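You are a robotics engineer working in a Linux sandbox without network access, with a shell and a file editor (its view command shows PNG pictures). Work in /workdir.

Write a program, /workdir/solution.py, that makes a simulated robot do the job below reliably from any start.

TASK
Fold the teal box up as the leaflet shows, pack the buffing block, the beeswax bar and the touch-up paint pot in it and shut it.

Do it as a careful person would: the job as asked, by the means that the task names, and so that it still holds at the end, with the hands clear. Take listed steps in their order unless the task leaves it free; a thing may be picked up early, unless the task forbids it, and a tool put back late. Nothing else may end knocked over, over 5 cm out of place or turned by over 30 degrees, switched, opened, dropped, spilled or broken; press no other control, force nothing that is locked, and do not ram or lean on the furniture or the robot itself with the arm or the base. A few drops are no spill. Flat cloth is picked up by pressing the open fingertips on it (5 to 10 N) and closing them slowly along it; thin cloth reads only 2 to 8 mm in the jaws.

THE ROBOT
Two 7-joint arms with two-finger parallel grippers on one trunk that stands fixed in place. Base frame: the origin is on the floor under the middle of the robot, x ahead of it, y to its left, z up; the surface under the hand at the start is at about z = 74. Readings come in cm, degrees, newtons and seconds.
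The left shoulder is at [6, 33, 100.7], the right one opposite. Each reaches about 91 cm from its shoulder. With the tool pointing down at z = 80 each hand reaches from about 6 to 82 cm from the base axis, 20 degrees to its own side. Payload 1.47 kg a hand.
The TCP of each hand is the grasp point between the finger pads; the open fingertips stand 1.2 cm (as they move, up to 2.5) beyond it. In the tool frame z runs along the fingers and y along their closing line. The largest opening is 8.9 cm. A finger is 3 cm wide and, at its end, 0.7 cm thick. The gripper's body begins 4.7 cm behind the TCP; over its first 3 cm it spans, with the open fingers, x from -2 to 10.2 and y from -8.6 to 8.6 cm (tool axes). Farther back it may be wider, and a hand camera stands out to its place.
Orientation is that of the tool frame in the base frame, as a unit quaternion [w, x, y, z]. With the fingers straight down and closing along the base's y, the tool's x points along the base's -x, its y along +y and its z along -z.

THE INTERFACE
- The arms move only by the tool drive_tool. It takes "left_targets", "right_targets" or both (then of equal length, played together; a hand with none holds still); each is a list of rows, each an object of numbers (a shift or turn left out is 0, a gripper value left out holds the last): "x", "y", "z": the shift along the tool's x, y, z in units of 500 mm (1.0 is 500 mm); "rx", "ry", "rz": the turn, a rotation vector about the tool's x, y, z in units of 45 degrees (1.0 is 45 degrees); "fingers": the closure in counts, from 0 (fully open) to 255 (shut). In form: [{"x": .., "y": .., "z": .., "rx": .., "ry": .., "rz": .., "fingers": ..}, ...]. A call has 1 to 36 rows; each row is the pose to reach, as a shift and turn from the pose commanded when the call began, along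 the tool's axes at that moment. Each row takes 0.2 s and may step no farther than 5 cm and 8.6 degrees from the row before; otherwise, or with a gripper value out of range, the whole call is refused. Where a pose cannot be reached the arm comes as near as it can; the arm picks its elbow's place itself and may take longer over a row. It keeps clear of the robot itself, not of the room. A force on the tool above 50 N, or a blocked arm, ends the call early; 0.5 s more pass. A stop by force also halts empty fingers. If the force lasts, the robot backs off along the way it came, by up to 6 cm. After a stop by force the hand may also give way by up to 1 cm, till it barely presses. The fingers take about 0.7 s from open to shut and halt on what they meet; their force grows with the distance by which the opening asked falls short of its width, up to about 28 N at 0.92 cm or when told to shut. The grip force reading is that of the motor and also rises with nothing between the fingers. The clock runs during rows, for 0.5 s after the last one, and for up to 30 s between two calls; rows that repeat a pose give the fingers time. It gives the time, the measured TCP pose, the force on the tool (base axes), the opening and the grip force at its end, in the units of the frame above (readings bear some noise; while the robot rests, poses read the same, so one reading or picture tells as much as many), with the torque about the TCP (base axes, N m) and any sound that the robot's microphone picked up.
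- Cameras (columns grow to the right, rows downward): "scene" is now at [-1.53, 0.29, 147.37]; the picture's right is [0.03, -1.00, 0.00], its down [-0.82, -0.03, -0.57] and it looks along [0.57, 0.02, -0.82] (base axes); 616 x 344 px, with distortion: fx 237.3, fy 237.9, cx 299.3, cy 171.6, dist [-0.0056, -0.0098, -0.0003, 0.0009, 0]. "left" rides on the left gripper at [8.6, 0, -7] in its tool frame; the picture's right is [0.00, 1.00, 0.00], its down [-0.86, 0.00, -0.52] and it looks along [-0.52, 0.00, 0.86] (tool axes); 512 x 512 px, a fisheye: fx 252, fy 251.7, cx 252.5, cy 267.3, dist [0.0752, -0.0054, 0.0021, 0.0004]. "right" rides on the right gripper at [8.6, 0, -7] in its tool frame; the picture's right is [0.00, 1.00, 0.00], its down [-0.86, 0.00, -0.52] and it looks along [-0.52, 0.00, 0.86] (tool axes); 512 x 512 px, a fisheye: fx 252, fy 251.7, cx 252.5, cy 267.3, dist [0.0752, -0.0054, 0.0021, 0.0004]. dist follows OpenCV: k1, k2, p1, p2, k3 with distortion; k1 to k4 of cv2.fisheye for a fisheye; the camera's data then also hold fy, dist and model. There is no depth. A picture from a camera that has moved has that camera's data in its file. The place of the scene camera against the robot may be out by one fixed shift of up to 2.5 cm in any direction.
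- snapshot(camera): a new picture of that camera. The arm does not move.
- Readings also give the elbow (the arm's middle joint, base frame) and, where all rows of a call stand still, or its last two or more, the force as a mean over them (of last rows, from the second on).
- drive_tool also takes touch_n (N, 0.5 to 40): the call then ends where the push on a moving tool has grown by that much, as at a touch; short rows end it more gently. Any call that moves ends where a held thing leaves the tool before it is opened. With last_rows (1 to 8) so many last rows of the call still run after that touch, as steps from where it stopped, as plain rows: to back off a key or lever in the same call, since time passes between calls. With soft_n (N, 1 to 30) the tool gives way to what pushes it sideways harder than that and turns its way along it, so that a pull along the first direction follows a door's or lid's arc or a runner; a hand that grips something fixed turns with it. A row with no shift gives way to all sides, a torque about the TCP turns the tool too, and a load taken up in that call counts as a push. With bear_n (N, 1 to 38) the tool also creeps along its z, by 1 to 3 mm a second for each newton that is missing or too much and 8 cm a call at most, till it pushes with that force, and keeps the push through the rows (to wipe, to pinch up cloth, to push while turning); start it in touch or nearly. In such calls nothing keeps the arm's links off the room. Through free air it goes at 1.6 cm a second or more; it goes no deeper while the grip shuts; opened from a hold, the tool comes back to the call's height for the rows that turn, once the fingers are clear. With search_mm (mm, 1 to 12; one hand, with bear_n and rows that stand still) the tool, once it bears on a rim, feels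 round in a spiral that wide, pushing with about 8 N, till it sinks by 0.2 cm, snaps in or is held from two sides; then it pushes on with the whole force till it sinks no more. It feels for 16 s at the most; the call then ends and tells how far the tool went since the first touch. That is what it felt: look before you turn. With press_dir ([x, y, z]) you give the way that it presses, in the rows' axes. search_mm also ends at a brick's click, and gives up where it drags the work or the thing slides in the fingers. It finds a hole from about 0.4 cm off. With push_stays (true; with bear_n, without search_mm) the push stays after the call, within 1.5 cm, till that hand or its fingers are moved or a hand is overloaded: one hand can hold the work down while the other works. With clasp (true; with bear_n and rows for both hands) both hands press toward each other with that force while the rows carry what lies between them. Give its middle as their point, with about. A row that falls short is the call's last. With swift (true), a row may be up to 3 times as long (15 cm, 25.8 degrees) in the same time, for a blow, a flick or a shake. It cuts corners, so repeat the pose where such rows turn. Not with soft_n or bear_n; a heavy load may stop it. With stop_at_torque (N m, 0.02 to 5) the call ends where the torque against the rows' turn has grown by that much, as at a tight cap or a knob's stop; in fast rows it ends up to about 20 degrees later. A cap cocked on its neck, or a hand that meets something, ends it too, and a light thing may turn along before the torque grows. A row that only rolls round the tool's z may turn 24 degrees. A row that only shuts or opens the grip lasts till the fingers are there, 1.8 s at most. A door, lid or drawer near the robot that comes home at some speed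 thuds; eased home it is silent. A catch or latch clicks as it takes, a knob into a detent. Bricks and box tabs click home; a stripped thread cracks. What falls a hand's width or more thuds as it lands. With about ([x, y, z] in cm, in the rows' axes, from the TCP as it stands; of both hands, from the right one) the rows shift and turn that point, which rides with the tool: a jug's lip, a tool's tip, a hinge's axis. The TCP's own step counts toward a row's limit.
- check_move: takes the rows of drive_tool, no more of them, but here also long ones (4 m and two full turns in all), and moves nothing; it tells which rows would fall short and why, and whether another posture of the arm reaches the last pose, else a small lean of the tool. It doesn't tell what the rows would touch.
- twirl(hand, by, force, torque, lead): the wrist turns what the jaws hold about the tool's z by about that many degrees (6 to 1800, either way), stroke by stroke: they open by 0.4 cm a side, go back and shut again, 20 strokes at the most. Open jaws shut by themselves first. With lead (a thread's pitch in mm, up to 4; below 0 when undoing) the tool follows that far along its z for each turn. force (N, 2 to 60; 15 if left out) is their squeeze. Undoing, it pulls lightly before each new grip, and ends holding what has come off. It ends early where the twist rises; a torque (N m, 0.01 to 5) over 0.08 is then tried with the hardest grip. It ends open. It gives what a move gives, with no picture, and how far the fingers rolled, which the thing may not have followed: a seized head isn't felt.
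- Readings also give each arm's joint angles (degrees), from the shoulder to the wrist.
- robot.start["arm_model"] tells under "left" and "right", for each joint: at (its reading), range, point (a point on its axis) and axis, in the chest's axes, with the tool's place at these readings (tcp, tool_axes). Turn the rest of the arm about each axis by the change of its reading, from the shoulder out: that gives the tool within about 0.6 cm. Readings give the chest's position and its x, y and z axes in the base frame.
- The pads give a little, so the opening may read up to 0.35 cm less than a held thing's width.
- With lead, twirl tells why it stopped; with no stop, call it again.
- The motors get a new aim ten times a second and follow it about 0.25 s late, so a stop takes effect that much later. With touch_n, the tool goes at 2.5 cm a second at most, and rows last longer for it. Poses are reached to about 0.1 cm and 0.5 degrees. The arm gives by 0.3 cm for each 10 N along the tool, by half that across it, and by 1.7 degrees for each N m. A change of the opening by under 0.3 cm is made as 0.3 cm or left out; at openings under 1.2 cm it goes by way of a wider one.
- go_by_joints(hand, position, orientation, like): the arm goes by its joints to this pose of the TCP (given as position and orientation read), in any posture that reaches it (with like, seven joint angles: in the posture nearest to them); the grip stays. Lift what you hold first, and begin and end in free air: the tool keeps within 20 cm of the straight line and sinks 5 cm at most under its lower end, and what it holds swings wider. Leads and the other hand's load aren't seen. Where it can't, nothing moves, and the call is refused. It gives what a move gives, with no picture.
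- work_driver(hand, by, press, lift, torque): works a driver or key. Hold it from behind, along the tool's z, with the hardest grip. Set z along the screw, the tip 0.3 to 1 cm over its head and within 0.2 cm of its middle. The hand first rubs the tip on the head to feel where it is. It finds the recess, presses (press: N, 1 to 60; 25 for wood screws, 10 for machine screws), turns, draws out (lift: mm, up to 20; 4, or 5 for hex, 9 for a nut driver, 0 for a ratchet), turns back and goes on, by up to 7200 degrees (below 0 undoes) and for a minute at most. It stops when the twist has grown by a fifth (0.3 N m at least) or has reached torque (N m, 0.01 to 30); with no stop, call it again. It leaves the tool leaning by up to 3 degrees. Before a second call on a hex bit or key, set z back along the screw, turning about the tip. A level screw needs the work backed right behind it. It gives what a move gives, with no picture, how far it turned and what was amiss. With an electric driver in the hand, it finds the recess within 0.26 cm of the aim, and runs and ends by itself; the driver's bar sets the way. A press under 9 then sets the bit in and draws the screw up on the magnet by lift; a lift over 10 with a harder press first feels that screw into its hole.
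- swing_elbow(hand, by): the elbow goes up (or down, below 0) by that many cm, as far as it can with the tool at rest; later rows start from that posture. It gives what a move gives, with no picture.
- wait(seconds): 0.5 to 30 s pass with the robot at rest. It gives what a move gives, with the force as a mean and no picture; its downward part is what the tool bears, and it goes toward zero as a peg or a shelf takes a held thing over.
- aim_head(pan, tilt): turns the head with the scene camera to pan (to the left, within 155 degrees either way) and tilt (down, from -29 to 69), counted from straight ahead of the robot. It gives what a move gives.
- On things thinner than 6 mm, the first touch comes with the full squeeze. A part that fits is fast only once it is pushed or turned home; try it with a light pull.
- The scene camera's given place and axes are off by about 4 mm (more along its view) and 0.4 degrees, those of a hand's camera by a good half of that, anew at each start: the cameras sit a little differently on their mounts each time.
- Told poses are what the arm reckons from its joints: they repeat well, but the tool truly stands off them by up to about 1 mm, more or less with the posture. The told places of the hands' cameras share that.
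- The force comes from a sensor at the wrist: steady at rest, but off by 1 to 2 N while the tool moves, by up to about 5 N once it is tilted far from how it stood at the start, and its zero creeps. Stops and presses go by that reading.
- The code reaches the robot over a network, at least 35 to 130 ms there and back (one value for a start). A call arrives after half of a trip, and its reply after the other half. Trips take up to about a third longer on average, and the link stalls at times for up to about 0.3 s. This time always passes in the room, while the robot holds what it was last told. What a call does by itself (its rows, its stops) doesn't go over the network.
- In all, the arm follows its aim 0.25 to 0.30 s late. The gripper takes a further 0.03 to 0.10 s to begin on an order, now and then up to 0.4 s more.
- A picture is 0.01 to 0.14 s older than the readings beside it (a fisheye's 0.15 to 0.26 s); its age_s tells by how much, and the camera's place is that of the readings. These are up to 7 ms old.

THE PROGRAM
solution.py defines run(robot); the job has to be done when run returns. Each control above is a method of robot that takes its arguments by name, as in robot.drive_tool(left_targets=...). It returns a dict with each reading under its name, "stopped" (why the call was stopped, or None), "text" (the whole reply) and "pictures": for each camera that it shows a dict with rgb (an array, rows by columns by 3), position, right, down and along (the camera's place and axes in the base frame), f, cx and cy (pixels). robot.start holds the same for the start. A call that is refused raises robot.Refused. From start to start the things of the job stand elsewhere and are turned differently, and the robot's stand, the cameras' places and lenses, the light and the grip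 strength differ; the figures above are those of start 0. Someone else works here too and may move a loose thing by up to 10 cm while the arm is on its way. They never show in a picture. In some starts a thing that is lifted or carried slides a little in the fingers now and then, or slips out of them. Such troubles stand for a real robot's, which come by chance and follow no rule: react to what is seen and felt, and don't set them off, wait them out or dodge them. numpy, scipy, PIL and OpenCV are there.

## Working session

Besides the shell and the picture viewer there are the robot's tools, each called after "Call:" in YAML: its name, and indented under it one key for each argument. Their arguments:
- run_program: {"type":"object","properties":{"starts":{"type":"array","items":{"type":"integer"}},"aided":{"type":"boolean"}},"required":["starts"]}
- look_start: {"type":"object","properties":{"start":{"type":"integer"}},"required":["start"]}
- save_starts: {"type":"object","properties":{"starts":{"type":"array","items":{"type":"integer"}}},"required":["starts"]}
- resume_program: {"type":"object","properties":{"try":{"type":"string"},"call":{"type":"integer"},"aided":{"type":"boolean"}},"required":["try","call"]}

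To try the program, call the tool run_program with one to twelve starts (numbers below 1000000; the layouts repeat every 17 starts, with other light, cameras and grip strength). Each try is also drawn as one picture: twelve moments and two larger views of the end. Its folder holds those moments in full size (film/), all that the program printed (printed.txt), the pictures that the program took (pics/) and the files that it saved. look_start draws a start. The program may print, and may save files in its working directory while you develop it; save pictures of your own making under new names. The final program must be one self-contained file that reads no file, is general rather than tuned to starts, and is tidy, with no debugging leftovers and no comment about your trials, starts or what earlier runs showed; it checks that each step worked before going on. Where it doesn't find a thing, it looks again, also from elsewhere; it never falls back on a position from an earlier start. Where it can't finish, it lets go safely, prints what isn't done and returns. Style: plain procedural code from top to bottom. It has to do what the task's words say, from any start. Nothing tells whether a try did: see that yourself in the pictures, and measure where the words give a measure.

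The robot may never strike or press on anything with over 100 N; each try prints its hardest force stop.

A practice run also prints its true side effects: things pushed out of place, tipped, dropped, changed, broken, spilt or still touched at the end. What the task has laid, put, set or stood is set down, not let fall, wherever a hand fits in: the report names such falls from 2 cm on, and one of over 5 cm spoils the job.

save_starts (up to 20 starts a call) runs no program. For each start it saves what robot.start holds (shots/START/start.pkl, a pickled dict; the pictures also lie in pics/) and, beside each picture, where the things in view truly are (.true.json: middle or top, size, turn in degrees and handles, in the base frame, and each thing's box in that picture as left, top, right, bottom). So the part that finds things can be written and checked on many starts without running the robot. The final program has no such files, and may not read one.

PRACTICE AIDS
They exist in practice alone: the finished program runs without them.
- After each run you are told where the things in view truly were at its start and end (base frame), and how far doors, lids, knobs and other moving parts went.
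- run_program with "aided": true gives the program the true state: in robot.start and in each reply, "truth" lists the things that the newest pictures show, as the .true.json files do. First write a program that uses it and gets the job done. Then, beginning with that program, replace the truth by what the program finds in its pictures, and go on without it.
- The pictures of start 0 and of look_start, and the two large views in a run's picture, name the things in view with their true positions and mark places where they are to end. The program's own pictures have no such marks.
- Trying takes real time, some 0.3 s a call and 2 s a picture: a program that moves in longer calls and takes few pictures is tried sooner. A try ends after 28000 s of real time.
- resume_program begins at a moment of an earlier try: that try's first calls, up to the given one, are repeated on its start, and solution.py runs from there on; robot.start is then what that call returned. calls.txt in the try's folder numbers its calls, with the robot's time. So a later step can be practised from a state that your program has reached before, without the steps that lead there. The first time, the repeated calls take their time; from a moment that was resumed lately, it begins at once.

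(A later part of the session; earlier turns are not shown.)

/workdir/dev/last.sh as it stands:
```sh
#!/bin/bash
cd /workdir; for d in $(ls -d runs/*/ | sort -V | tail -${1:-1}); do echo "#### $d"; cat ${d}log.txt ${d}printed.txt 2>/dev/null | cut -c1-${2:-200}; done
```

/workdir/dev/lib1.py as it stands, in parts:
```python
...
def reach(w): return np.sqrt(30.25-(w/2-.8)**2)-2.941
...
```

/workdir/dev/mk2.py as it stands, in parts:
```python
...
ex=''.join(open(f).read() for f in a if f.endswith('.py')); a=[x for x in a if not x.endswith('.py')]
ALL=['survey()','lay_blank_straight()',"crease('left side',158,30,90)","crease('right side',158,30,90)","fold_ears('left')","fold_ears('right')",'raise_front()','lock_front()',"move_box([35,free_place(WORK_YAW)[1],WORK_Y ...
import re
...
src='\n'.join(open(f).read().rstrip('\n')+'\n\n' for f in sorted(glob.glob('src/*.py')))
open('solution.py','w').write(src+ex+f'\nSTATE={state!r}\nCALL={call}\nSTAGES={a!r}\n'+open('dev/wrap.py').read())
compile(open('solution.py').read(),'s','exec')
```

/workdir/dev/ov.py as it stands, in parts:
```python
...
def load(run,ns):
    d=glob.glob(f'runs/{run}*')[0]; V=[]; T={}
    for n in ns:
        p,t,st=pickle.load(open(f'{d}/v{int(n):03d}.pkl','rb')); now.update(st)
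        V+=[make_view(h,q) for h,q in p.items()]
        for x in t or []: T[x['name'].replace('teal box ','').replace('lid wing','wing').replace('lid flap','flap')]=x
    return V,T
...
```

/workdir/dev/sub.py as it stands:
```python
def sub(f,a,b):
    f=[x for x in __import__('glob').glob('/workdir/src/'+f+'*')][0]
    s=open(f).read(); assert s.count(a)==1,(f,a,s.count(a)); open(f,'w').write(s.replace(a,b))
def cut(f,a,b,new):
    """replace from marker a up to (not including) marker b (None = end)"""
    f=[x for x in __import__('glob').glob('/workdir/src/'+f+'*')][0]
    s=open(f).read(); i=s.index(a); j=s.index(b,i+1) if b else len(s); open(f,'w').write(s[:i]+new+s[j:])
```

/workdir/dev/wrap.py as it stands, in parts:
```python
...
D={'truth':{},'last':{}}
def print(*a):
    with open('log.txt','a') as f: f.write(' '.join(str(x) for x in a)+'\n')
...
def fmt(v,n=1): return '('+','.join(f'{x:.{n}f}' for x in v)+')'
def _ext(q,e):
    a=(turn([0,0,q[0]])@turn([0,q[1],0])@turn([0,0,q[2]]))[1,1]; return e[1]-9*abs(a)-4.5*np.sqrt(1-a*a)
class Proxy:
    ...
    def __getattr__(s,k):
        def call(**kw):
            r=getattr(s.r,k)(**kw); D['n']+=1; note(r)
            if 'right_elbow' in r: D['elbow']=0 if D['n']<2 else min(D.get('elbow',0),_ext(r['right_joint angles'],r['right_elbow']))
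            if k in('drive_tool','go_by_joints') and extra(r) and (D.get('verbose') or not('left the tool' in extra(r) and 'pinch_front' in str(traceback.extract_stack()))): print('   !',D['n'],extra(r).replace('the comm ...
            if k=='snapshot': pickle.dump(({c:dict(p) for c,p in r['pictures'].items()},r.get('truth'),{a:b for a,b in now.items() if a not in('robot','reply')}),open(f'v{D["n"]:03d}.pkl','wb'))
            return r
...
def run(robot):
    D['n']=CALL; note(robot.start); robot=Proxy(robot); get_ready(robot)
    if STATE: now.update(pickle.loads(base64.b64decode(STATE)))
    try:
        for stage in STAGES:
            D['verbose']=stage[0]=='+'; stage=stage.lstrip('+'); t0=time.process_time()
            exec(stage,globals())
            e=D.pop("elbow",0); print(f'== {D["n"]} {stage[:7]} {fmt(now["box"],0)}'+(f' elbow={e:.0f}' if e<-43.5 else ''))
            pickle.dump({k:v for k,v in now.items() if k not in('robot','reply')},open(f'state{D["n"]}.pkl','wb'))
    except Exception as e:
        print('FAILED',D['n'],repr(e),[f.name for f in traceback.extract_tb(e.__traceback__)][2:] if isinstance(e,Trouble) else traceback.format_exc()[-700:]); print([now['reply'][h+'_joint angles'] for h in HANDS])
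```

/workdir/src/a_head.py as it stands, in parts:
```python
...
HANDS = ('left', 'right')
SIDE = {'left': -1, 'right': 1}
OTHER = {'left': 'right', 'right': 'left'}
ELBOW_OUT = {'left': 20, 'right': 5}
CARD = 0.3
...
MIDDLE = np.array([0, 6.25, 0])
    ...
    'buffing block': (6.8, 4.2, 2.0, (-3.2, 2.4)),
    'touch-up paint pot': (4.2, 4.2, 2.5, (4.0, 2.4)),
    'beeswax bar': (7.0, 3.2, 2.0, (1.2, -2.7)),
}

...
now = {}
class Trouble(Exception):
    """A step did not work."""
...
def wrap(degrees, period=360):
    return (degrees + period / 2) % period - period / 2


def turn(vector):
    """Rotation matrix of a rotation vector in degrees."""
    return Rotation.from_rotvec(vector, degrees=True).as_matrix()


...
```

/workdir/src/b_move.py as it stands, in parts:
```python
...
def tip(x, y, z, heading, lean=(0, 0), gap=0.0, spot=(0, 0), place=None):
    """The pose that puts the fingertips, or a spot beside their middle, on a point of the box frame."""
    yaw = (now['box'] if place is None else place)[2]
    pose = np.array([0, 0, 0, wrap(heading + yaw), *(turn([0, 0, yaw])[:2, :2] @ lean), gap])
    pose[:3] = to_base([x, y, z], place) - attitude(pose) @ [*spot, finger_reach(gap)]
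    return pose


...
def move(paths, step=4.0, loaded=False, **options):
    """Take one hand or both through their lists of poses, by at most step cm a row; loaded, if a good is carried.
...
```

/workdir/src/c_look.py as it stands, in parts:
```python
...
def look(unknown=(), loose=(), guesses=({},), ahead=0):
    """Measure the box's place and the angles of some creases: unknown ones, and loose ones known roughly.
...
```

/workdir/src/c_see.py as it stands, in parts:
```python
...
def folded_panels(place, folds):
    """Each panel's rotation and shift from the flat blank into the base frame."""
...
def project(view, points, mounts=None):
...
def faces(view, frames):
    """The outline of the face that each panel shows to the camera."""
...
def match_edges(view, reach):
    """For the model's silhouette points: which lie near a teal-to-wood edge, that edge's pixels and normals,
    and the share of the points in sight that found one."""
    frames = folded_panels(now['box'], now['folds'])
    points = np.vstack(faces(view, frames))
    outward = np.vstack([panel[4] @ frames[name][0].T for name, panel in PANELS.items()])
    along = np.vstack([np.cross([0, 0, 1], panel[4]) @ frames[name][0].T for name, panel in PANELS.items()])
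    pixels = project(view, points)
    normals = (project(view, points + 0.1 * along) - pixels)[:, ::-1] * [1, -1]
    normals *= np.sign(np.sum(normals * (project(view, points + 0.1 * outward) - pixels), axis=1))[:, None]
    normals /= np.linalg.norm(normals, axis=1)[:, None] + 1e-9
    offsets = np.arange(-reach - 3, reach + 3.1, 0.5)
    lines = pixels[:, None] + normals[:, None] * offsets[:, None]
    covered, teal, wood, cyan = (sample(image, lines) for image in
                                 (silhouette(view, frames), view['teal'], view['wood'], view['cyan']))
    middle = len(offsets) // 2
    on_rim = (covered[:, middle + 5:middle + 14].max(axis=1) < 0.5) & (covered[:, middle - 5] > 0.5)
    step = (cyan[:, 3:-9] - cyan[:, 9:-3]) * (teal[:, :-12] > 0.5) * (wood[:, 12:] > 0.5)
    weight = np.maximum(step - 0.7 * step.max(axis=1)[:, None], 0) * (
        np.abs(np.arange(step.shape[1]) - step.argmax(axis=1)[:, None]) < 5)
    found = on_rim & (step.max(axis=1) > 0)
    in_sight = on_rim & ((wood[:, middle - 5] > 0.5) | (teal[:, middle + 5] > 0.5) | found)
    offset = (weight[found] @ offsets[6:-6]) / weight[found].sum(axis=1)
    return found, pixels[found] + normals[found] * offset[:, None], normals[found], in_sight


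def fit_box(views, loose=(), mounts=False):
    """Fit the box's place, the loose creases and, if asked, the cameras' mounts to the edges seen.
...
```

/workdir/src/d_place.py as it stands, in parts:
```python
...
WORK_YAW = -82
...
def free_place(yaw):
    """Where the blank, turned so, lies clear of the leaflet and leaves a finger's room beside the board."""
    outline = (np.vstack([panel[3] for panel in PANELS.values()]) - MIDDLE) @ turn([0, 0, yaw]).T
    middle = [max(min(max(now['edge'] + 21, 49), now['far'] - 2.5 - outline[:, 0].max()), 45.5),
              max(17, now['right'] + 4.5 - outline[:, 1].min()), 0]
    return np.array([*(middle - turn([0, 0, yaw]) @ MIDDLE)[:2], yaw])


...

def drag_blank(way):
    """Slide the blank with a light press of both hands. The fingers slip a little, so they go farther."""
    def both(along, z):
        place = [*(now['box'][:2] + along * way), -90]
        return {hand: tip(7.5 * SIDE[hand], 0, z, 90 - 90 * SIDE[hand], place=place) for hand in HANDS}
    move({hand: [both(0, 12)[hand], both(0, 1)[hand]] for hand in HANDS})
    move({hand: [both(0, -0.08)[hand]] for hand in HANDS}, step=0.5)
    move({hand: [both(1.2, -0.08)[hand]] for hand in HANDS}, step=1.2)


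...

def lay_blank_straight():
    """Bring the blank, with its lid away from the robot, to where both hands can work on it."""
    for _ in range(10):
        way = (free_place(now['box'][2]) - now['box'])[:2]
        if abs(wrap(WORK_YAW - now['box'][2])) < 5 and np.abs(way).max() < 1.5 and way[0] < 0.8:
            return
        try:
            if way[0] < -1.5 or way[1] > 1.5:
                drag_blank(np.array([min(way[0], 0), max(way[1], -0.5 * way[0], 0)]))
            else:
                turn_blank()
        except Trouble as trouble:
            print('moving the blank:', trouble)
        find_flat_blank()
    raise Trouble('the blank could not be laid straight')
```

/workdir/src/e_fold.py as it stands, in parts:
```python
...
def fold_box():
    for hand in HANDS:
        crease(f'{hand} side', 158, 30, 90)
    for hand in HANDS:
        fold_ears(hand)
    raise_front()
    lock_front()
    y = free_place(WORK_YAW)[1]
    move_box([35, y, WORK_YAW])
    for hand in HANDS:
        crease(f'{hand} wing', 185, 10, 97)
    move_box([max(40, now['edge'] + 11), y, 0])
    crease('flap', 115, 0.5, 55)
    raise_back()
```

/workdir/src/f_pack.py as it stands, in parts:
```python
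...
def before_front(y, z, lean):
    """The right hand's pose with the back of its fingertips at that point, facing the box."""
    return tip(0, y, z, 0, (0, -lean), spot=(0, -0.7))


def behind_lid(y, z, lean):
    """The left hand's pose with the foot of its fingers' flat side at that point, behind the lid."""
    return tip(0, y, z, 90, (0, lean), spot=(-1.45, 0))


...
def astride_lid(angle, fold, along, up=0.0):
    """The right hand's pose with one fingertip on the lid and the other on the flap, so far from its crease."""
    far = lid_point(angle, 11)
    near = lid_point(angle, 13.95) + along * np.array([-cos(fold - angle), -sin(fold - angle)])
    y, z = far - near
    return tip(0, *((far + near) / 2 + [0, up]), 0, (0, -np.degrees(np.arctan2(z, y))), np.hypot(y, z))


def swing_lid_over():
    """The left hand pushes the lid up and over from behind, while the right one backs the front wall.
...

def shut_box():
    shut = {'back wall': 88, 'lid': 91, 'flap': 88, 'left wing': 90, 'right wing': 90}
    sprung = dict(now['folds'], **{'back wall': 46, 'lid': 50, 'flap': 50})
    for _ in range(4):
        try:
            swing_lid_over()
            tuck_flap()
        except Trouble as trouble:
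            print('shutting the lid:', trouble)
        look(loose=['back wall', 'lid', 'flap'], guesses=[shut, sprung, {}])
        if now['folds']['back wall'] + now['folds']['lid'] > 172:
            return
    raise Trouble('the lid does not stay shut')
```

```bash
cd /workdir && grep -n "look\|==" runs/082_start16/log.txt | sed -n 1,60p; cat dev/ov.py; cat dev/t_kin.py | head -40
```

```text
4:== 25 survey( (53,19,-101) elbow=-44
9:== 59 lay_bla (44,16,-82) elbow=-45
10: 76 look 0.95 LS~94/92 LF~-29/-30 LB~-29/-30 LS=92 LF=-30 LB=-30
11:== 76 crease( (44,16,-81)
12: 93 look 0.95 RS~88/90 RF~-23/-24 RB~-21/-24 RS=90 RF=-24 RB=-24
13:== 93 crease( (44,16,-81)
14:111 look 0.97 LF~92/93 LB~94/92 LS~95/92 LF=93 LB=92
15:== 111 fold_ea (44,16,-81)
16:129 look 0.97 RF~90/89 RB~96/92 RS~89/91 RF=89 RB=92
17:== 129 fold_ea (44,16,-81)
18:144 look 0.85 FW~20/22 WT~0/7 IW~0/0 FW=22 WT=7
19:== 144 raise_f (43,16,-81)
20:172 look 0.95 FW~88/90 LF=90 FW=90 WT=79 IW=100
21:176 look 0.95 
23:== 178 lock_fr (43,16,-81)
24:188 look 0.78  WT=84 IW=95
25:206 look 0.78 LW~106/103 LW=103
26:== 206 move_bo (35,16,-81)
27:222 look 0.81 RW~103/103 RW=103
28:== 222 crease( (35,16,-81)
29:233 look 0.98 
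30:== 233 move_bo (40,16,-0)
31:250 look 0.98 FL~69/61 FL=61
32:== 250 crease( (40,16,-1)
33:263 look 0.88 BW~37/0 LID~-6/-6 FL~61/61 LID=-6 LW=93
34:== 263 raise_b (40,16,-1)
36:278 look 0.88 BW~38/38 LID~-6/-6 BW=38
39:293 look 0.88 BW~37/38 LID~-5/-6
42:308 look 0.88 BW~38/38 LID~-5/-6
44:== 308 pack_go (40,16,-0)
45:331 look 0.99 BW~87/88 LID~90/93 FL~89/86 RB=89 BW=88 LID=93 FL=86
46:== 331 shut_bo (40,16,-0)
# usage: ov.py run n1 n2 ...  overlay of the true (green) outline on saved views -> pics/a.png
import sys,pickle,glob
for f in sorted(glob.glob('src/*.py')): exec(open(f).read())
from PIL import Image
np.set_printoptions(precision=2,suppress=True,linewidth=200)
def load(run,ns):
    d=glob.glob(f'runs/{run}*')[0]; V=[]; T={}
    for n in ns:
        p,t,st=pickle.load(open(f'{d}/v{int(n):03d}.pkl','rb')); now.update(st)
        V+=[make_view(h,q) for h,q in p.items()]
        for x in t or []: T[x['name'].replace('teal box ','').replace('lid wing','wing').replace('lid flap','flap')]=x
    return V,T
def true_state(T):
    return np.array([*T['teal box']['centre'][:2],T['teal box']['yaw']]),{n:T[n]['now'] if n in T else now['folds'][n] for n in PANELS}
def draw(V,states,size=640):
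    ims=[]
    for v in V:
        im=cv2.resize((255*(np.clip(v['rgb'],0,255)/255)**.7).astype(np.uint8),None,fx=2,fy=2)
        for (b,f),c in zip(states,((0,255,0),(255,0,0))):
            for o in faces(v,folded_panels(b,f)): cv2.polylines(im,[((project(v,o)*2+.5)*8).astype(np.int32)],True,c,1,shift=3)
        ims.append(cv2.resize(im[60:900,92:932],(size,size),interpolation=cv2.INTER_AREA))
    Image.fromarray(np.hstack(ims)).save('pics/a.png')
if __name__=='__main__':
    V,T=load(sys.argv[1],sys.argv[2:]); draw(V,[true_state(T) if T else (now['box'],now['folds'])])
import glob,sys
for f in sorted(glob.glob('/workdir/src/*.py')): exec(open(f).read())
sys.path.insert(0,'/workdir/dev'); import kin
np.set_printoptions(precision=1,suppress=True,linewidth=200)
now.update(table=74.,box=np.array([42.1,17.5,-80.2]))
def solve(h,pose,j3=0):
    sw=SIDE[h]*np.degrees(np.arctan2(pose[1]+33*SIDE[h],pose[0]-6))
    q0=np.array([sw,5,j3,110,0,65,sw-SIDE[h]*pose[3]])
    return kin.ik(h,pose[:3],attitude(pose),q0,pull=lambda q:np.eye(7)[2]*(j3-q[2])*.5,it=120)
def segdist(a,b,c,d):
    s=np.linspace(0,1,15)[:,None]; return np.linalg.norm((a+s*(b-a))[:,None]-(c+s*(d-c))[None],axis=2).min()
if __name__=='__main__':
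    for z in (15,12,6,1): print(z,solve('right',tip(4,20.3,z,0,(12,0))))
    for q,h in (([38.6,28.1,-55.2,101.5,37.1,69.7,60.5],'left'),([60.0,46.2,-43.4,71.5,43.4,71.0,103.3],'right')): print(h,kin.fk(h,q)[0][[3,4,6,7]].ravel())
    now['box']=np.array([42.5,16,-81.3])
    for jl in (-55,-25,0,25,50):
      for jr in (-43,0,25):
        ql,_=solve('left',tip(0,4.2,.3,90,(0,15)),jl); qr,_=solve('right',at_crease('front wall',3.4,9.3),jr)
        L,R=kin.fk('left',ql)[0],kin.fk('right',qr)[0]
        print(jl,jr,'elbows',L[3],R[3],[round(segdist(L[i],L[j],R[k],R[l]),1) for i,j in ((3,4),(4,6),(6,7)) for k,l in ((3,4),(4,6),(6,7))])
```

```bash
cd /workdir && python3 dev/ov.py 082_start16 187 188
```

```text
(no output)
```

View /workdir/pics/a.png

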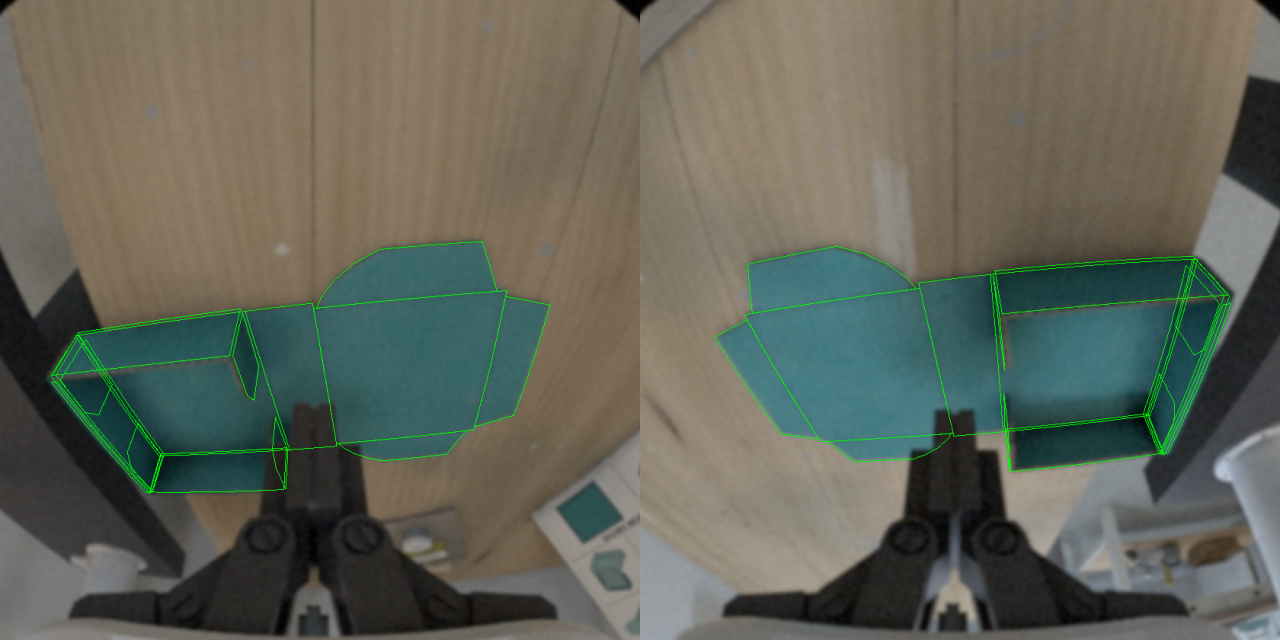

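```bash
cd /workdir && cat > dev/t_share.py <<'E'
import sys
exec(open('dev/ov.py').read().split("if __name__")[0])
V,T=load(sys.argv[1],sys.argv[2:])
print(fit_box(V))
ims=[]
for v in V:
    found,px,nm,ins=match_edges(v,4)
    fr=folded_panels(now['box'],now['folds']); P=project(v,np.vstack(faces(v,fr)))
    im=np.zeros((512,512,3),np.uint8); im[v['teal']]=(0,150,150); im[v['wood']]=(150,110,60)
    im=cv2.resize(im,None,fx=2,fy=2,interpolation=0)
    for p,f,i in zip(P,found,ins):
        if i: cv2.circle(im,tuple((p*2).astype(int)),3,(0,255,0) if f else (255,0,0),-1)
    ims.append(im[250:850,100:900])
Image.fromarray(np.hstack(ims)).save('pics/a.png')
E
python3 dev/t_share.py 082_start16 187 188
```

```text
0.7813504823151125
```

View /workdir/pics/a.png

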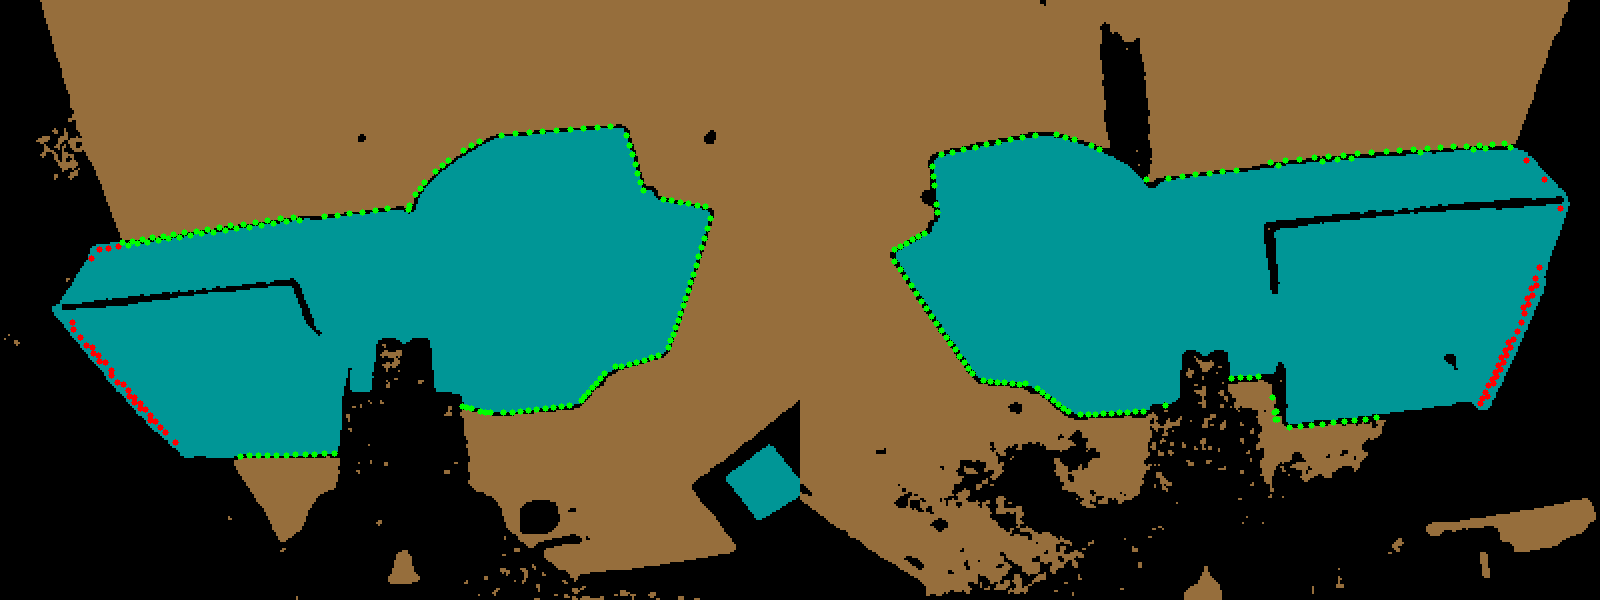

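```bash
cd /workdir && cat > /tmp/e.py <<'E'
exec(open('dev/sub.py').read())
sub('c_see',"(teal[:, middle + 5] > 0.5) | found)","(teal[:, middle + 11] > 0.5) | found)")
cut('d_',"def drag_blank(way):","def lay_blank_straight",'''def nearer(point, most):
    """The shift, of at most so many cm, that brings a point well within the right hand's reach."""
    way = RIGHT_SHOULDER - point[:2]
    return way / np.linalg.norm(way) * np.clip(np.linalg.norm(way) - 66, 0, most)


def drag_blank(way):
    """Slide the blank with a light press of both hands. The fingers slip a little, so they go farther."""
    def both(along, z):
        place = [*(now['box'][:2] + nearer(now['box'] - [0, 7.5, 0], 5) + along * way), -90]
        return {hand: tip(7.5 * SIDE[hand], 0, z, 90 - 90 * SIDE[hand], place=place) for hand in HANDS}
    move({hand: [both(0, 12)[hand], both(0, 1)[hand]] for hand in HANDS})
    move({hand: [both(0, -0.08)[hand]] for hand in HANDS}, step=0.5)
    move({hand: [both(1.2, -0.08)[hand]] for hand in HANDS}, step=1.2)


def turn_blank():
    """Hold the blank lightly between two fingers on opposite edges and carry it toward its working place."""
    start, wanted = now['box'], wrap(WORK_YAW - now['box'][2])
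    choices = [(abs(np.clip(slant + wanted, -50, 50) - slant), way, slant)
               for way in (0, 90, 180, 270) for slant in [wrap(start[2] + way + 90)] if abs(slant) <= 52]
    _, way, slant = max(choices)
    total = np.clip(slant + wanted, -50, 50) - slant
    half, middle = (23.75, MIDDLE) if way % 180 else (13.45, [0, 2, 0])
    away = start - free_place(start[2])

    def finger(hand, share, clearance, z, aside=0.0):
        place = free_place(start[2] + share * total) + away * max(1 - 2 * share, 0)
        x, y, _ = middle + turn([0, 0, way]) @ [SIDE[hand] * (half + 1.45 + clearance), -aside * (hand == 'right'), 0]
        return tip(x, y, z, way + 90 + 90 * SIDE[hand], place=place)
    aside = max(np.linalg.norm(nearer(finger('right', share, 1, 0), 4.5)) for share in (0, 1))
    move({hand: [finger(hand, 0, 1, z, aside) for z in (12, 1)] for hand in HANDS})
    move({hand: [finger(hand, 0, clearance, 0.02, aside) for clearance in (1, -0.22)] for hand in HANDS}, step=0.4)
    move({hand: [finger(hand, share, -0.22, 0.02, aside) for share in np.linspace(0.1, 1, 19)] for hand in HANDS}, step=1.5)
    move({hand: [finger(hand, 1, 1, z, aside) for z in (0.02, 12)] for hand in HANDS}, step=2)


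''')
sub('a_',"ELBOW_OUT = ","RIGHT_SHOULDER = np.array([6, -33])\nELBOW_OUT = ")
E
python3 /tmp/e.py; python3 dev/t_share.py 082_start16 187 188; python3 dev/mk2.py 082_start14@26 1:; cat runs/082_start14/log.txt | head
```

```text
0.9759036144578314
runs/082_start14 26
  8 found 0.98 (62.3,22.4,-27.9)
    room 29.0 85.0 2.2 {'bar': '(43.7,-13.7,175.5)', 'ock': '(42.5,-21.6,166.0)', 'pot': '(45.1,-5.8,0.0)'}
 24 calib 0.97 (0.20,-0.09,0.16,-0.02,0.00,0.50) (0.20,-0.05,-0.24,-0.11,-0.09,0.23)
== 26 survey( (62,22,-28) elbow=-44
   ! 27 right hand out of reach: row 24 (row 24: the arm is stretched; short by 0.6 cm and 6.0 degrees) (0,-0,0) (-0,0,0)
moving the blank: a pose is out of reach
 33 found 0.97 (62.4,22.1,-28.3)
   ! 34 right hand out of reach: row 10 (row 10: the arm is stretched; short by 3.2 cm and 1.0 degrees) (0,0,1) (-0,0,0)
moving the blank: a pose is out of reach
 38 found 0.99 (62.4,22.1,-28.3)
```

Call:
resume_program:
  try: "runs/082_start14"
  call: 26
  aided: true

```text
start 14: the program ran to its end; ended at 812 s after 342 calls; force stops 0; side effects: none; picture: runs/083_start14/film.png
truly, at the start (base frame, cm): teal box middle [62.3, 22.2, 74.1], turned -28.0 degrees; buffing block middle [42.5, -21.7, 75.9], turned -15.0 degrees; teal box inside top [62.4, 22.3, 74.3], turned -28.0 degrees; beeswax bar middle [43.8, -13.9, 75.9], turned -4.0 degrees; touch-up paint pot middle [45.1, -6.0, 76.1], turned -10.0 degrees; teal box left front ear middle [47.9, 18.5, 74.1], turned to -0.0 degrees (shut 90.0, open 0.0); teal box left side middle [52.6, 27.4, 74.1], turned to 0.0 degrees (shut 90.0, open 0.0); teal box wall top middle [56.5, 11.1, 74.1], turned to -0.0 degrees (shut 90.0, open 0.0); teal box front wall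 middle [57.7, 13.5, 74.1], turned to -0.0 degrees (shut 90.0, open 0.0); teal box inner wall middle [55.2, 8.7, 74.1], turned to 0.0 degrees (shut 90.0, open 0.0); small goods board middle [43.8, -13.9, 74.4], turned -10.0 degrees; teal box left back ear middle [57.2, 36.0, 74.1], turned to 0.0 degrees (shut 90.0, open 0.0); teal box back wall middle [66.9, 30.9, 74.1], turned to -0.0 degrees (shut 90.0, open 0.0); teal box right front ear middle [67.4, 8.2, 74.1], turned to -0.0 degrees (shut 90.0, open 0.0); teal box right side middle [72.1, 17.0, 74.1], turned to 0.0 degrees (shut 90.0, open 0.0); teal box left lid wing middle [62.6, 44.0, 74.1], turned to 0.0 degrees (shut 90.0, open 0.0)
truly, at the end (base frame, cm): teal box wall top middle [39.9, 14.3, 79.0], turned to 85.1 degrees (shut 90.0, open 0.0); teal box lid middle [39.9, 22.1, 78.8], turned to 93.6 degrees (shut 90.0, open 0.0); teal box lid flap middle [39.9, 15.1, 76.7], turned to 86.1 degrees (shut 90.0, open 0.0); teal box inner wall middle [39.9, 14.7, 76.6], turned to 94.0 degrees (shut 90.0, open 0.0); teal box front wall middle [39.9, 14.0, 76.6], turned to 89.4 degrees (shut 90.0, open 0.0); teal box left lid wing middle [31.8, 21.9, 77.0], turned to 93.4 degrees (shut 90.0, open 0.0); teal box left side middle [31.3, 21.5, 76.6], turned to 90.5 degrees (shut 90.0, open 0.0); teal box right side middle [48.5, 21.3, 76.6], turned to 91.4 degrees (shut 90.0, open 0.0); teal box back wall middle [40.0, 28.9, 76.6], turned to 87.5 degrees (shut 90.0, open 0.0); small goods board middle [43.8, -13.9, 74.4], turned -10.0 degrees
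truly, parts that move: teal box left front ear turns from 90 (shut) to 0 (open) degrees: -0 at the start, -45.8 to 171.9 on the way, 89.6 at the end; teal box left side turns from 90 (shut) to 0 (open) degrees: 0 at the start, 0 to 150.9 on the way, 90.5 at the end; teal box wall top turns from 90 (shut) to 0 (open) degrees: -0 at the start, -1 to 98.8 on the way, 85.1 at the end; teal box front wall turns from 90 (shut) to 0 (open) degrees: -0 at the start, -0.1 to 90.6 on the way, 89.4 at the end; teal box inner wall turns from 90 (shut) to 0 (open) degrees: 0 at the start, -2.1 to 108.6 on the way, 94 at the end; teal box left back ear turns from 90 (shut) to 0 (open) degrees: 0 at the start, -45.7 to 172 on the way, 90.1 at the end; teal box back wall turns from 90 (shut) to 0 (open) degrees: -0 at the start, -0.1 to 90.6 on the way, 87.5 at the end; teal box right front ear turns from 90 (shut) to 0 (open) degrees: -0 at the start, -51.8 to 171 on the way, 89.6 at the end
```

```bash
cd /workdir; python3 dev/brief.py 1; grep -n "found" runs/083_start14/log.txt
```

```text
#### 083_start14
== 61 lay_bla (44,22,-82) elbow=-47
148 look 0.98 FW~-1/0 WT~2/4 IW~1/-1 WT=4
162 look 0.89 FW~21/24 WT~2/8 IW~1/0 FW=24 WT=8
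== 162 raise_f (42,22,-81)
288 find ock (42.4,-21.6,164.5) true (42.5,-21.7,75.9,-15.0,0.0)
300 look 0.95 BW~37/37 LID~-5/-6 BW=37
   packed ock+(-3.3,2.5) true ock(-3.2,2.4,1.3)
303 find pot (45.0,-5.9,0.0) true (45.1,-6.0,76.1,-10.0,0.0)
315 look 0.95 BW~37/37 LID~-6/-6
   packed pot+(4.1,2.5) ock+(-3.3,2.5) true ock(-3.2,2.4,1.3) pot(4.1,2.4,1.5)
318 find bar (43.6,-13.7,175.5) true (43.8,-13.9,75.9,-4.0,0.0)
packing the beeswax bar: it is not between the fingers
326 look 0.97 BW~37/37 LID~-6/-6
   packed pot+(4.1,2.4) ock+(-3.2,2.5) true ock(-3.2,2.4,1.3) pot(4.1,2.4,1.5)
332 find bar (42.2,-20.4,175.5) true (42.3,-20.5,75.9,-4.0,0.0)
344 look 0.96 BW~37/37 LID~-6/-6
   packed bar+(1.4,-2.6) pot+(4.1,2.4) ock+(-3.2,2.5) true ock(-3.2,2.4,1.3) pot(4.1,2.4,1.5) bar(1.4,-2.7,1.3)
== 344 pack_go (40,22,-0)
368 look 0.97 BW~85/88 LID~92/94 FL~89/86 LB=90 RB=90 BW=88 LID=94 FL=86
marks 1@61 2@79 3@97 4@116 5@134 6@162 7@197 8@225 9@242 10@253 11@272 12@285 13@344 14@368
1: 36 found 1.00 (51.1,28.0,-34.1)
2: 44 found 1.00 (47.3,30.1,-35.1)
3: 53 found 0.99 (45.2,24.7,-50.2)
4: 61 found 0.97 (43.8,21.6,-82.0)
```

View /workdir/runs/083_start14/film.png

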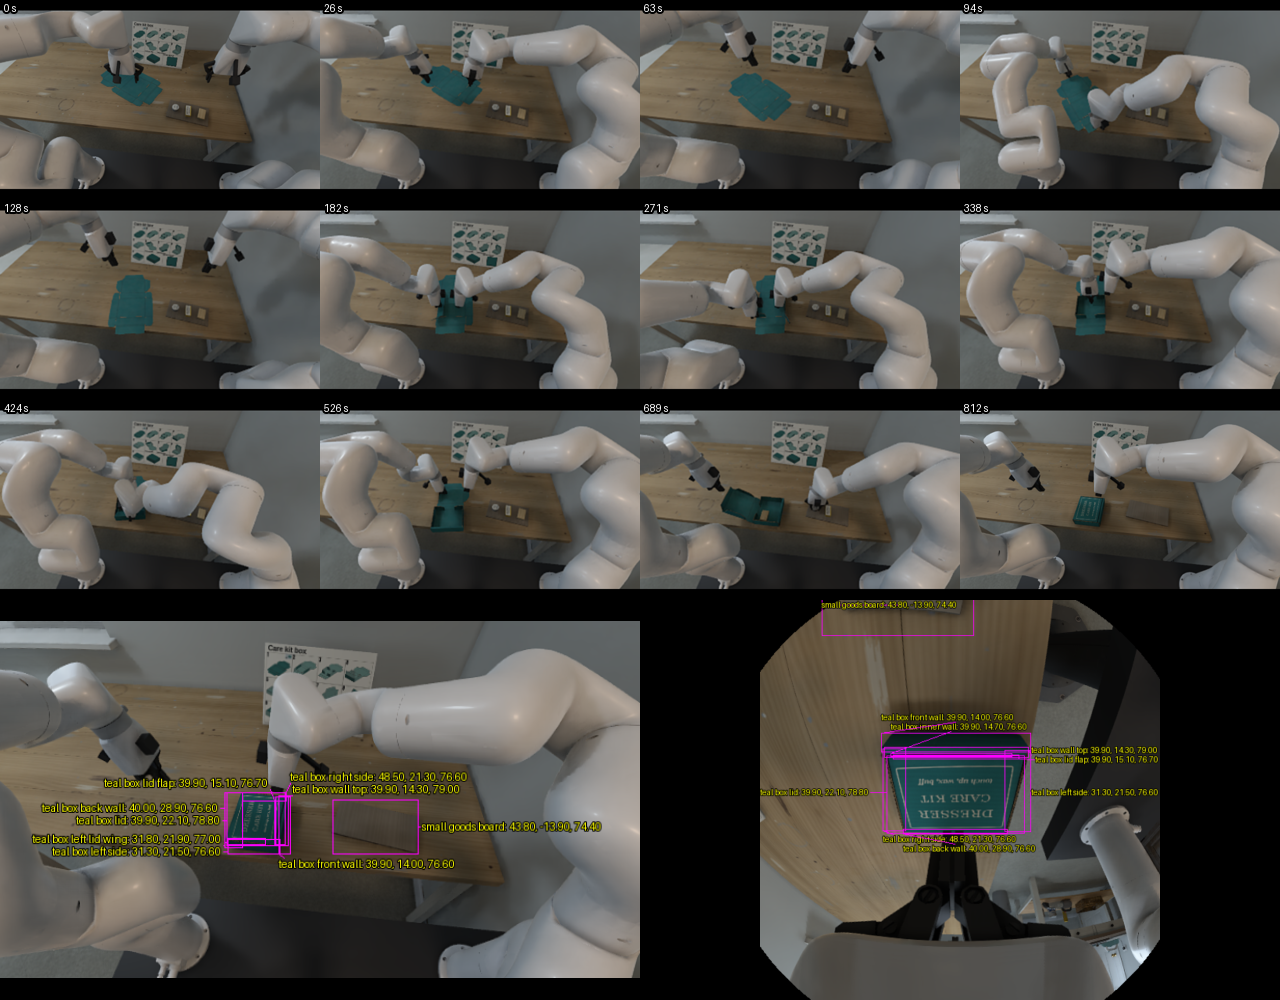

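```bash
cd /workdir && cat > /tmp/e.py <<'E'
exec(open('dev/sub.py').read())
sub('a_',"""    'touch-up paint pot': (4.2, 4.2, 2.5, (4.0, 2.4)),
    'beeswax bar': (7.0, 3.2, 2.0, (1.2, -2.7)),
""","""    'beeswax bar': (7.0, 3.2, 2.0, (2.2, -2.7)),
    'touch-up paint pot': (4.2, 4.2, 2.5, (4.0, 2.6)),
""")
sub('e_',"185, 10, 97)","185, 10, 103)")
cut('f_',"def shut_box():",None,'''def press_lid():
    move({'right': [tip(0, -4, z, 0) for z in (14, 9.5)]})
    move({'right': [tip(0, -4, 4.8, 0)]}, step=0.3, touch_n=12)


def shut_box():
    """Shut the lid. It stays down only if its flap and wings are inside; a flap that is partly in is pressed home."""
    shut = {'back wall': 88, 'lid': 91, 'flap': 88, 'left wing': 90, 'right wing': 90}
    sprung = dict(now['folds'], **{'back wall': 46, 'lid': 50, 'flap': 50})
    ajar = 180
    for _ in range(5):
        try:
            if ajar > 16:
                swing_lid_over()
                tuck_flap()
            else:
                press_lid()
        except Trouble as trouble:
            print('shutting the lid:', trouble)
        look(loose=['back wall', 'lid', 'flap'], guesses=[shut, sprung, {}])
        ajar = 180 - now['folds']['back wall'] - now['folds']['lid']
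        if ajar < 7:
            return
    raise Trouble('the lid does not stay shut')
''')
s=open('dev/mk2.py').read().replace('185,10,97','185,10,103'); open('dev/mk2.py','w').write(s)
s=open('dev/wrap.py').read()
s=s.replace("""            if 'right_elbow' in r: D['elbow']=0 if D['n']<2 else min(D.get('elbow',0),_ext(r['right_joint angles'],r['right_elbow']))
""","""            if 'right_elbow' in r and D['n']>1 and _ext(r['right_joint angles'],r['right_elbow'])<D.get('elbow',0): D.update(elbow=_ext(r['right_joint angles'],r['right_elbow']),ewho=f"{D['n']}"+fmt(r['right_position'],0)+fmt(r['right_joint angles'][:4],0))
""").replace("""f' elbow={e:.0f}' if e<-43.5""","""f' elbow={e:.0f}@{D["ewho"]}' if e<-45.2""")
open('dev/wrap.py','w').write(s)
E
python3 /tmp/e.py
cat > dev/x_abort.py <<'E'
_tuck=tuck_flap; _N=[0]
def tuck_flap():
    _N[0]+=1
    if _N[0]>2: return _tuck()
    move({'right': [before_front(-11, 4, 48), before_front(-13, 12, 20), astride_lid(23, 45, 3.6, 3)]}, step=2)
    move({'right': [astride_lid(21, 45, 3.6)]}, step=0.5)
    move({'left': [behind_lid(y, z, 6) for y, z in ((6, 9), (9.5, 8), (9.5, 4.1), (7.4, 4.1))]}, step=1)
    for stage in [(22, 75, 3), (22, 97, 2.8), (22, 116, 2.8), (17, 120, 2.3), (12, 120, 1.7)][:2 if _N[0]==1 else 5]:
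        move({'right': [astride_lid(*stage)] * 2}, step=0.3)
    raise Trouble('test')
E
python3 dev/mk2.py 083_start14@285 dev/x_abort.py 13:
```

```text
runs/083_start14 285
```

Call:
resume_program:
  try: "runs/083_start14"
  call: 285
  aided: true

```text
start 14: the program ran to its end; ended at 892 s after 116 calls; force stops 0; side effects: none; picture: runs/084_start14/film.png
truly, at the start (base frame, cm): teal box middle [62.3, 22.2, 74.1], turned -28.0 degrees; buffing block middle [42.5, -21.7, 75.9], turned -15.0 degrees; teal box inside top [62.4, 22.3, 74.3], turned -28.0 degrees; beeswax bar middle [43.8, -13.9, 75.9], turned -4.0 degrees; touch-up paint pot middle [45.1, -6.0, 76.1], turned -10.0 degrees; teal box left front ear middle [47.9, 18.5, 74.1], turned to -0.0 degrees (shut 90.0, open 0.0); teal box left side middle [52.6, 27.4, 74.1], turned to 0.0 degrees (shut 90.0, open 0.0); teal box wall top middle [56.5, 11.1, 74.1], turned to -0.0 degrees (shut 90.0, open 0.0); teal box front wall middle [57.7, 13.5, 74.1], turned to -0.0 degrees (shut 90.0, open 0.0); teal box inner wall middle [55.2, 8.7, 74.1], turned to 0.0 degrees (shut 90.0, open 0.0); small goods board middle [43.8, -13.9, 74.4], turned -10.0 degrees; teal box left back ear middle [57.2, 36.0, 74.1], turned to 0.0 degrees (shut 90.0, open 0.0); teal box back wall middle [66.9, 30.9, 74.1], turned to -0.0 degrees (shut 90.0, open 0.0); teal box right front ear middle [67.4, 8.2, 74.1], turned to -0.0 degrees (shut 90.0, open 0.0); teal box right side middle [72.1, 17.0, 74.1], turned to 0.0 degrees (shut 90.0, open 0.0); teal box left lid wing middle [62.6, 44.0, 74.1], turned to 0.0 degrees (shut 90.0, open 0.0)
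truly, at the end (base frame, cm): teal box wall top middle [39.7, 13.5, 79.0], turned to 85.1 degrees (shut 90.0, open 0.0); teal box lid middle [39.7, 21.3, 78.9], turned to 93.2 degrees (shut 90.0, open 0.0); teal box lid flap middle [39.7, 14.3, 76.8], turned to 86.5 degrees (shut 90.0, open 0.0); teal box inner wall middle [39.7, 13.8, 76.6], turned to 94.0 degrees (shut 90.0, open 0.0); teal box front wall middle [39.7, 13.1, 76.6], turned to 89.4 degrees (shut 90.0, open 0.0); teal box back wall middle [39.8, 28.1, 76.6], turned to 87.5 degrees (shut 90.0, open 0.0); teal box left lid wing middle [31.6, 21.1, 77.0], turned to 93.4 degrees (shut 90.0, open 0.0); teal box right side middle [48.3, 20.5, 76.6], turned to 91.3 degrees (shut 90.0, open 0.0); teal box left side middle [31.1, 20.6, 76.6], turned to 90.4 degrees (shut 90.0, open 0.0); small goods board middle [43.8, -13.9, 74.4], turned -10.0 degrees
truly, parts that move: teal box left front ear turns from 90 (shut) to 0 (open) degrees: -0 at the start, -45.8 to 171.9 on the way, 89.6 at the end; teal box left side turns from 90 (shut) to 0 (open) degrees: 0 at the start, 0 to 150.9 on the way, 90.4 at the end; teal box wall top turns from 90 (shut) to 0 (open) degrees: -0 at the start, -1 to 98.8 on the way, 85.1 at the end; teal box front wall turns from 90 (shut) to 0 (open) degrees: -0 at the start, -0.1 to 90.6 on the way, 89.4 at the end; teal box inner wall turns from 90 (shut) to 0 (open) degrees: 0 at the start, -2.1 to 108.6 on the way, 94 at the end; teal box left back ear turns from 90 (shut) to 0 (open) degrees: 0 at the start, -45.7 to 172 on the way, 89.4 at the end; teal box back wall turns from 90 (shut) to 0 (open) degrees: -0 at the start, -0.1 to 90.6 on the way, 87.5 at the end; teal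 box right front ear turns from 90 (shut) to 0 (open) degrees: -0 at the start, -51.8 to 171 on the way, 89.6 at the end
```

```bash
cd /workdir && dev/last.sh 1 | cut -c1-200
```

```text
#### runs/084_start14/
288 find ock (42.4,-21.6,164.5) true (42.5,-21.7,75.9,-15.0,0.0)
300 look 0.97 BW~37/37 LID~-6/-6 LS=90 RS=91 LF=90 RF=90 LB=92 RB=91 FW=89 WT=85 IW=94 BW=37 LID=-6 LW=93 RW=103 FL=61
   packed ock+(-3.0,2.6) true ock(-3.1,2.4,1.3)
303 find bar (43.6,-13.7,175.5) true (43.8,-13.9,75.9,-4.0,0.0)
315 look 0.93 BW~37/37 LID~-6/-6
   packed bar+(2.5,-2.5) ock+(-3.0,2.5) true ock(-3.1,2.4,1.3) bar(2.6,-2.7,1.3)
318 find pot (45.0,-5.9,0.0) true (45.1,-6.0,76.1,-10.0,0.0)
packing the touch-up paint pot: it is not between the fingers
326 look 0.96 BW~38/37 LID~-7/-6
   packed bar+(2.5,-2.5) ock+(-3.0,2.6) true ock(-3.1,2.4,1.3) bar(2.6,-2.7,1.3)
332 find pot (42.9,-15.4,0.0) true (43.0,-15.4,76.1,-9.0,0.0)
344 look 0.95 BW~37/37 LID~-6/-6
   packed bar+(2.5,-2.9) pot+(4.0,2.7) ock+(-3.0,2.6) true ock(-3.1,2.4,1.3) bar(2.5,-2.9,1.3) pot(3.9,2.6,1.5)
== 344 pack_go (40,22,-1)
shutting the lid: test
358 look 0.96 BW~45/57 LID~48/40 FL~52/62 BW=57 LID=40 off=(0.1,-0.1,0.1),1.1,t0
shutting the lid: test
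377 look 0.95 BW~51/50 LID~41/43 FL~59/65 LB=89 BW=50 LID=43 FL=65
401 look 0.99 BW~85/88 LID~94/93 FL~88/86 BW=88 LID=93 FL=86
== 401 shut_bo (40,21,-1)
```

```bash
cd /workdir && mv src/c_see.py src/c1_see.py && mv src/c_goods.py src/c2_goods.py && mv src/c_look.py src/c3_look.py && cat > dev/final.py <<'E'
#!/usr/bin/env python3
import glob,os
os.chdir('/workdir')
src='\n\n\n'.join(open(f).read().strip('\n') for f in sorted(glob.glob('src/*.py')))+'\n'
open('solution.py','w').write(src); compile(src,'s','exec'); print(len(src.split('\n')),'lines; longest',max(map(len,src.split('\n'))))
E
python3 dev/final.py; awk 'length>120' solution.py | wc -l; python3 -m pyflakes solution.py 2>&1 | head; cp -r src dev/src_084
```

```text
1159 lines; longest 125
5
python3.13: No module named pyflakes
```

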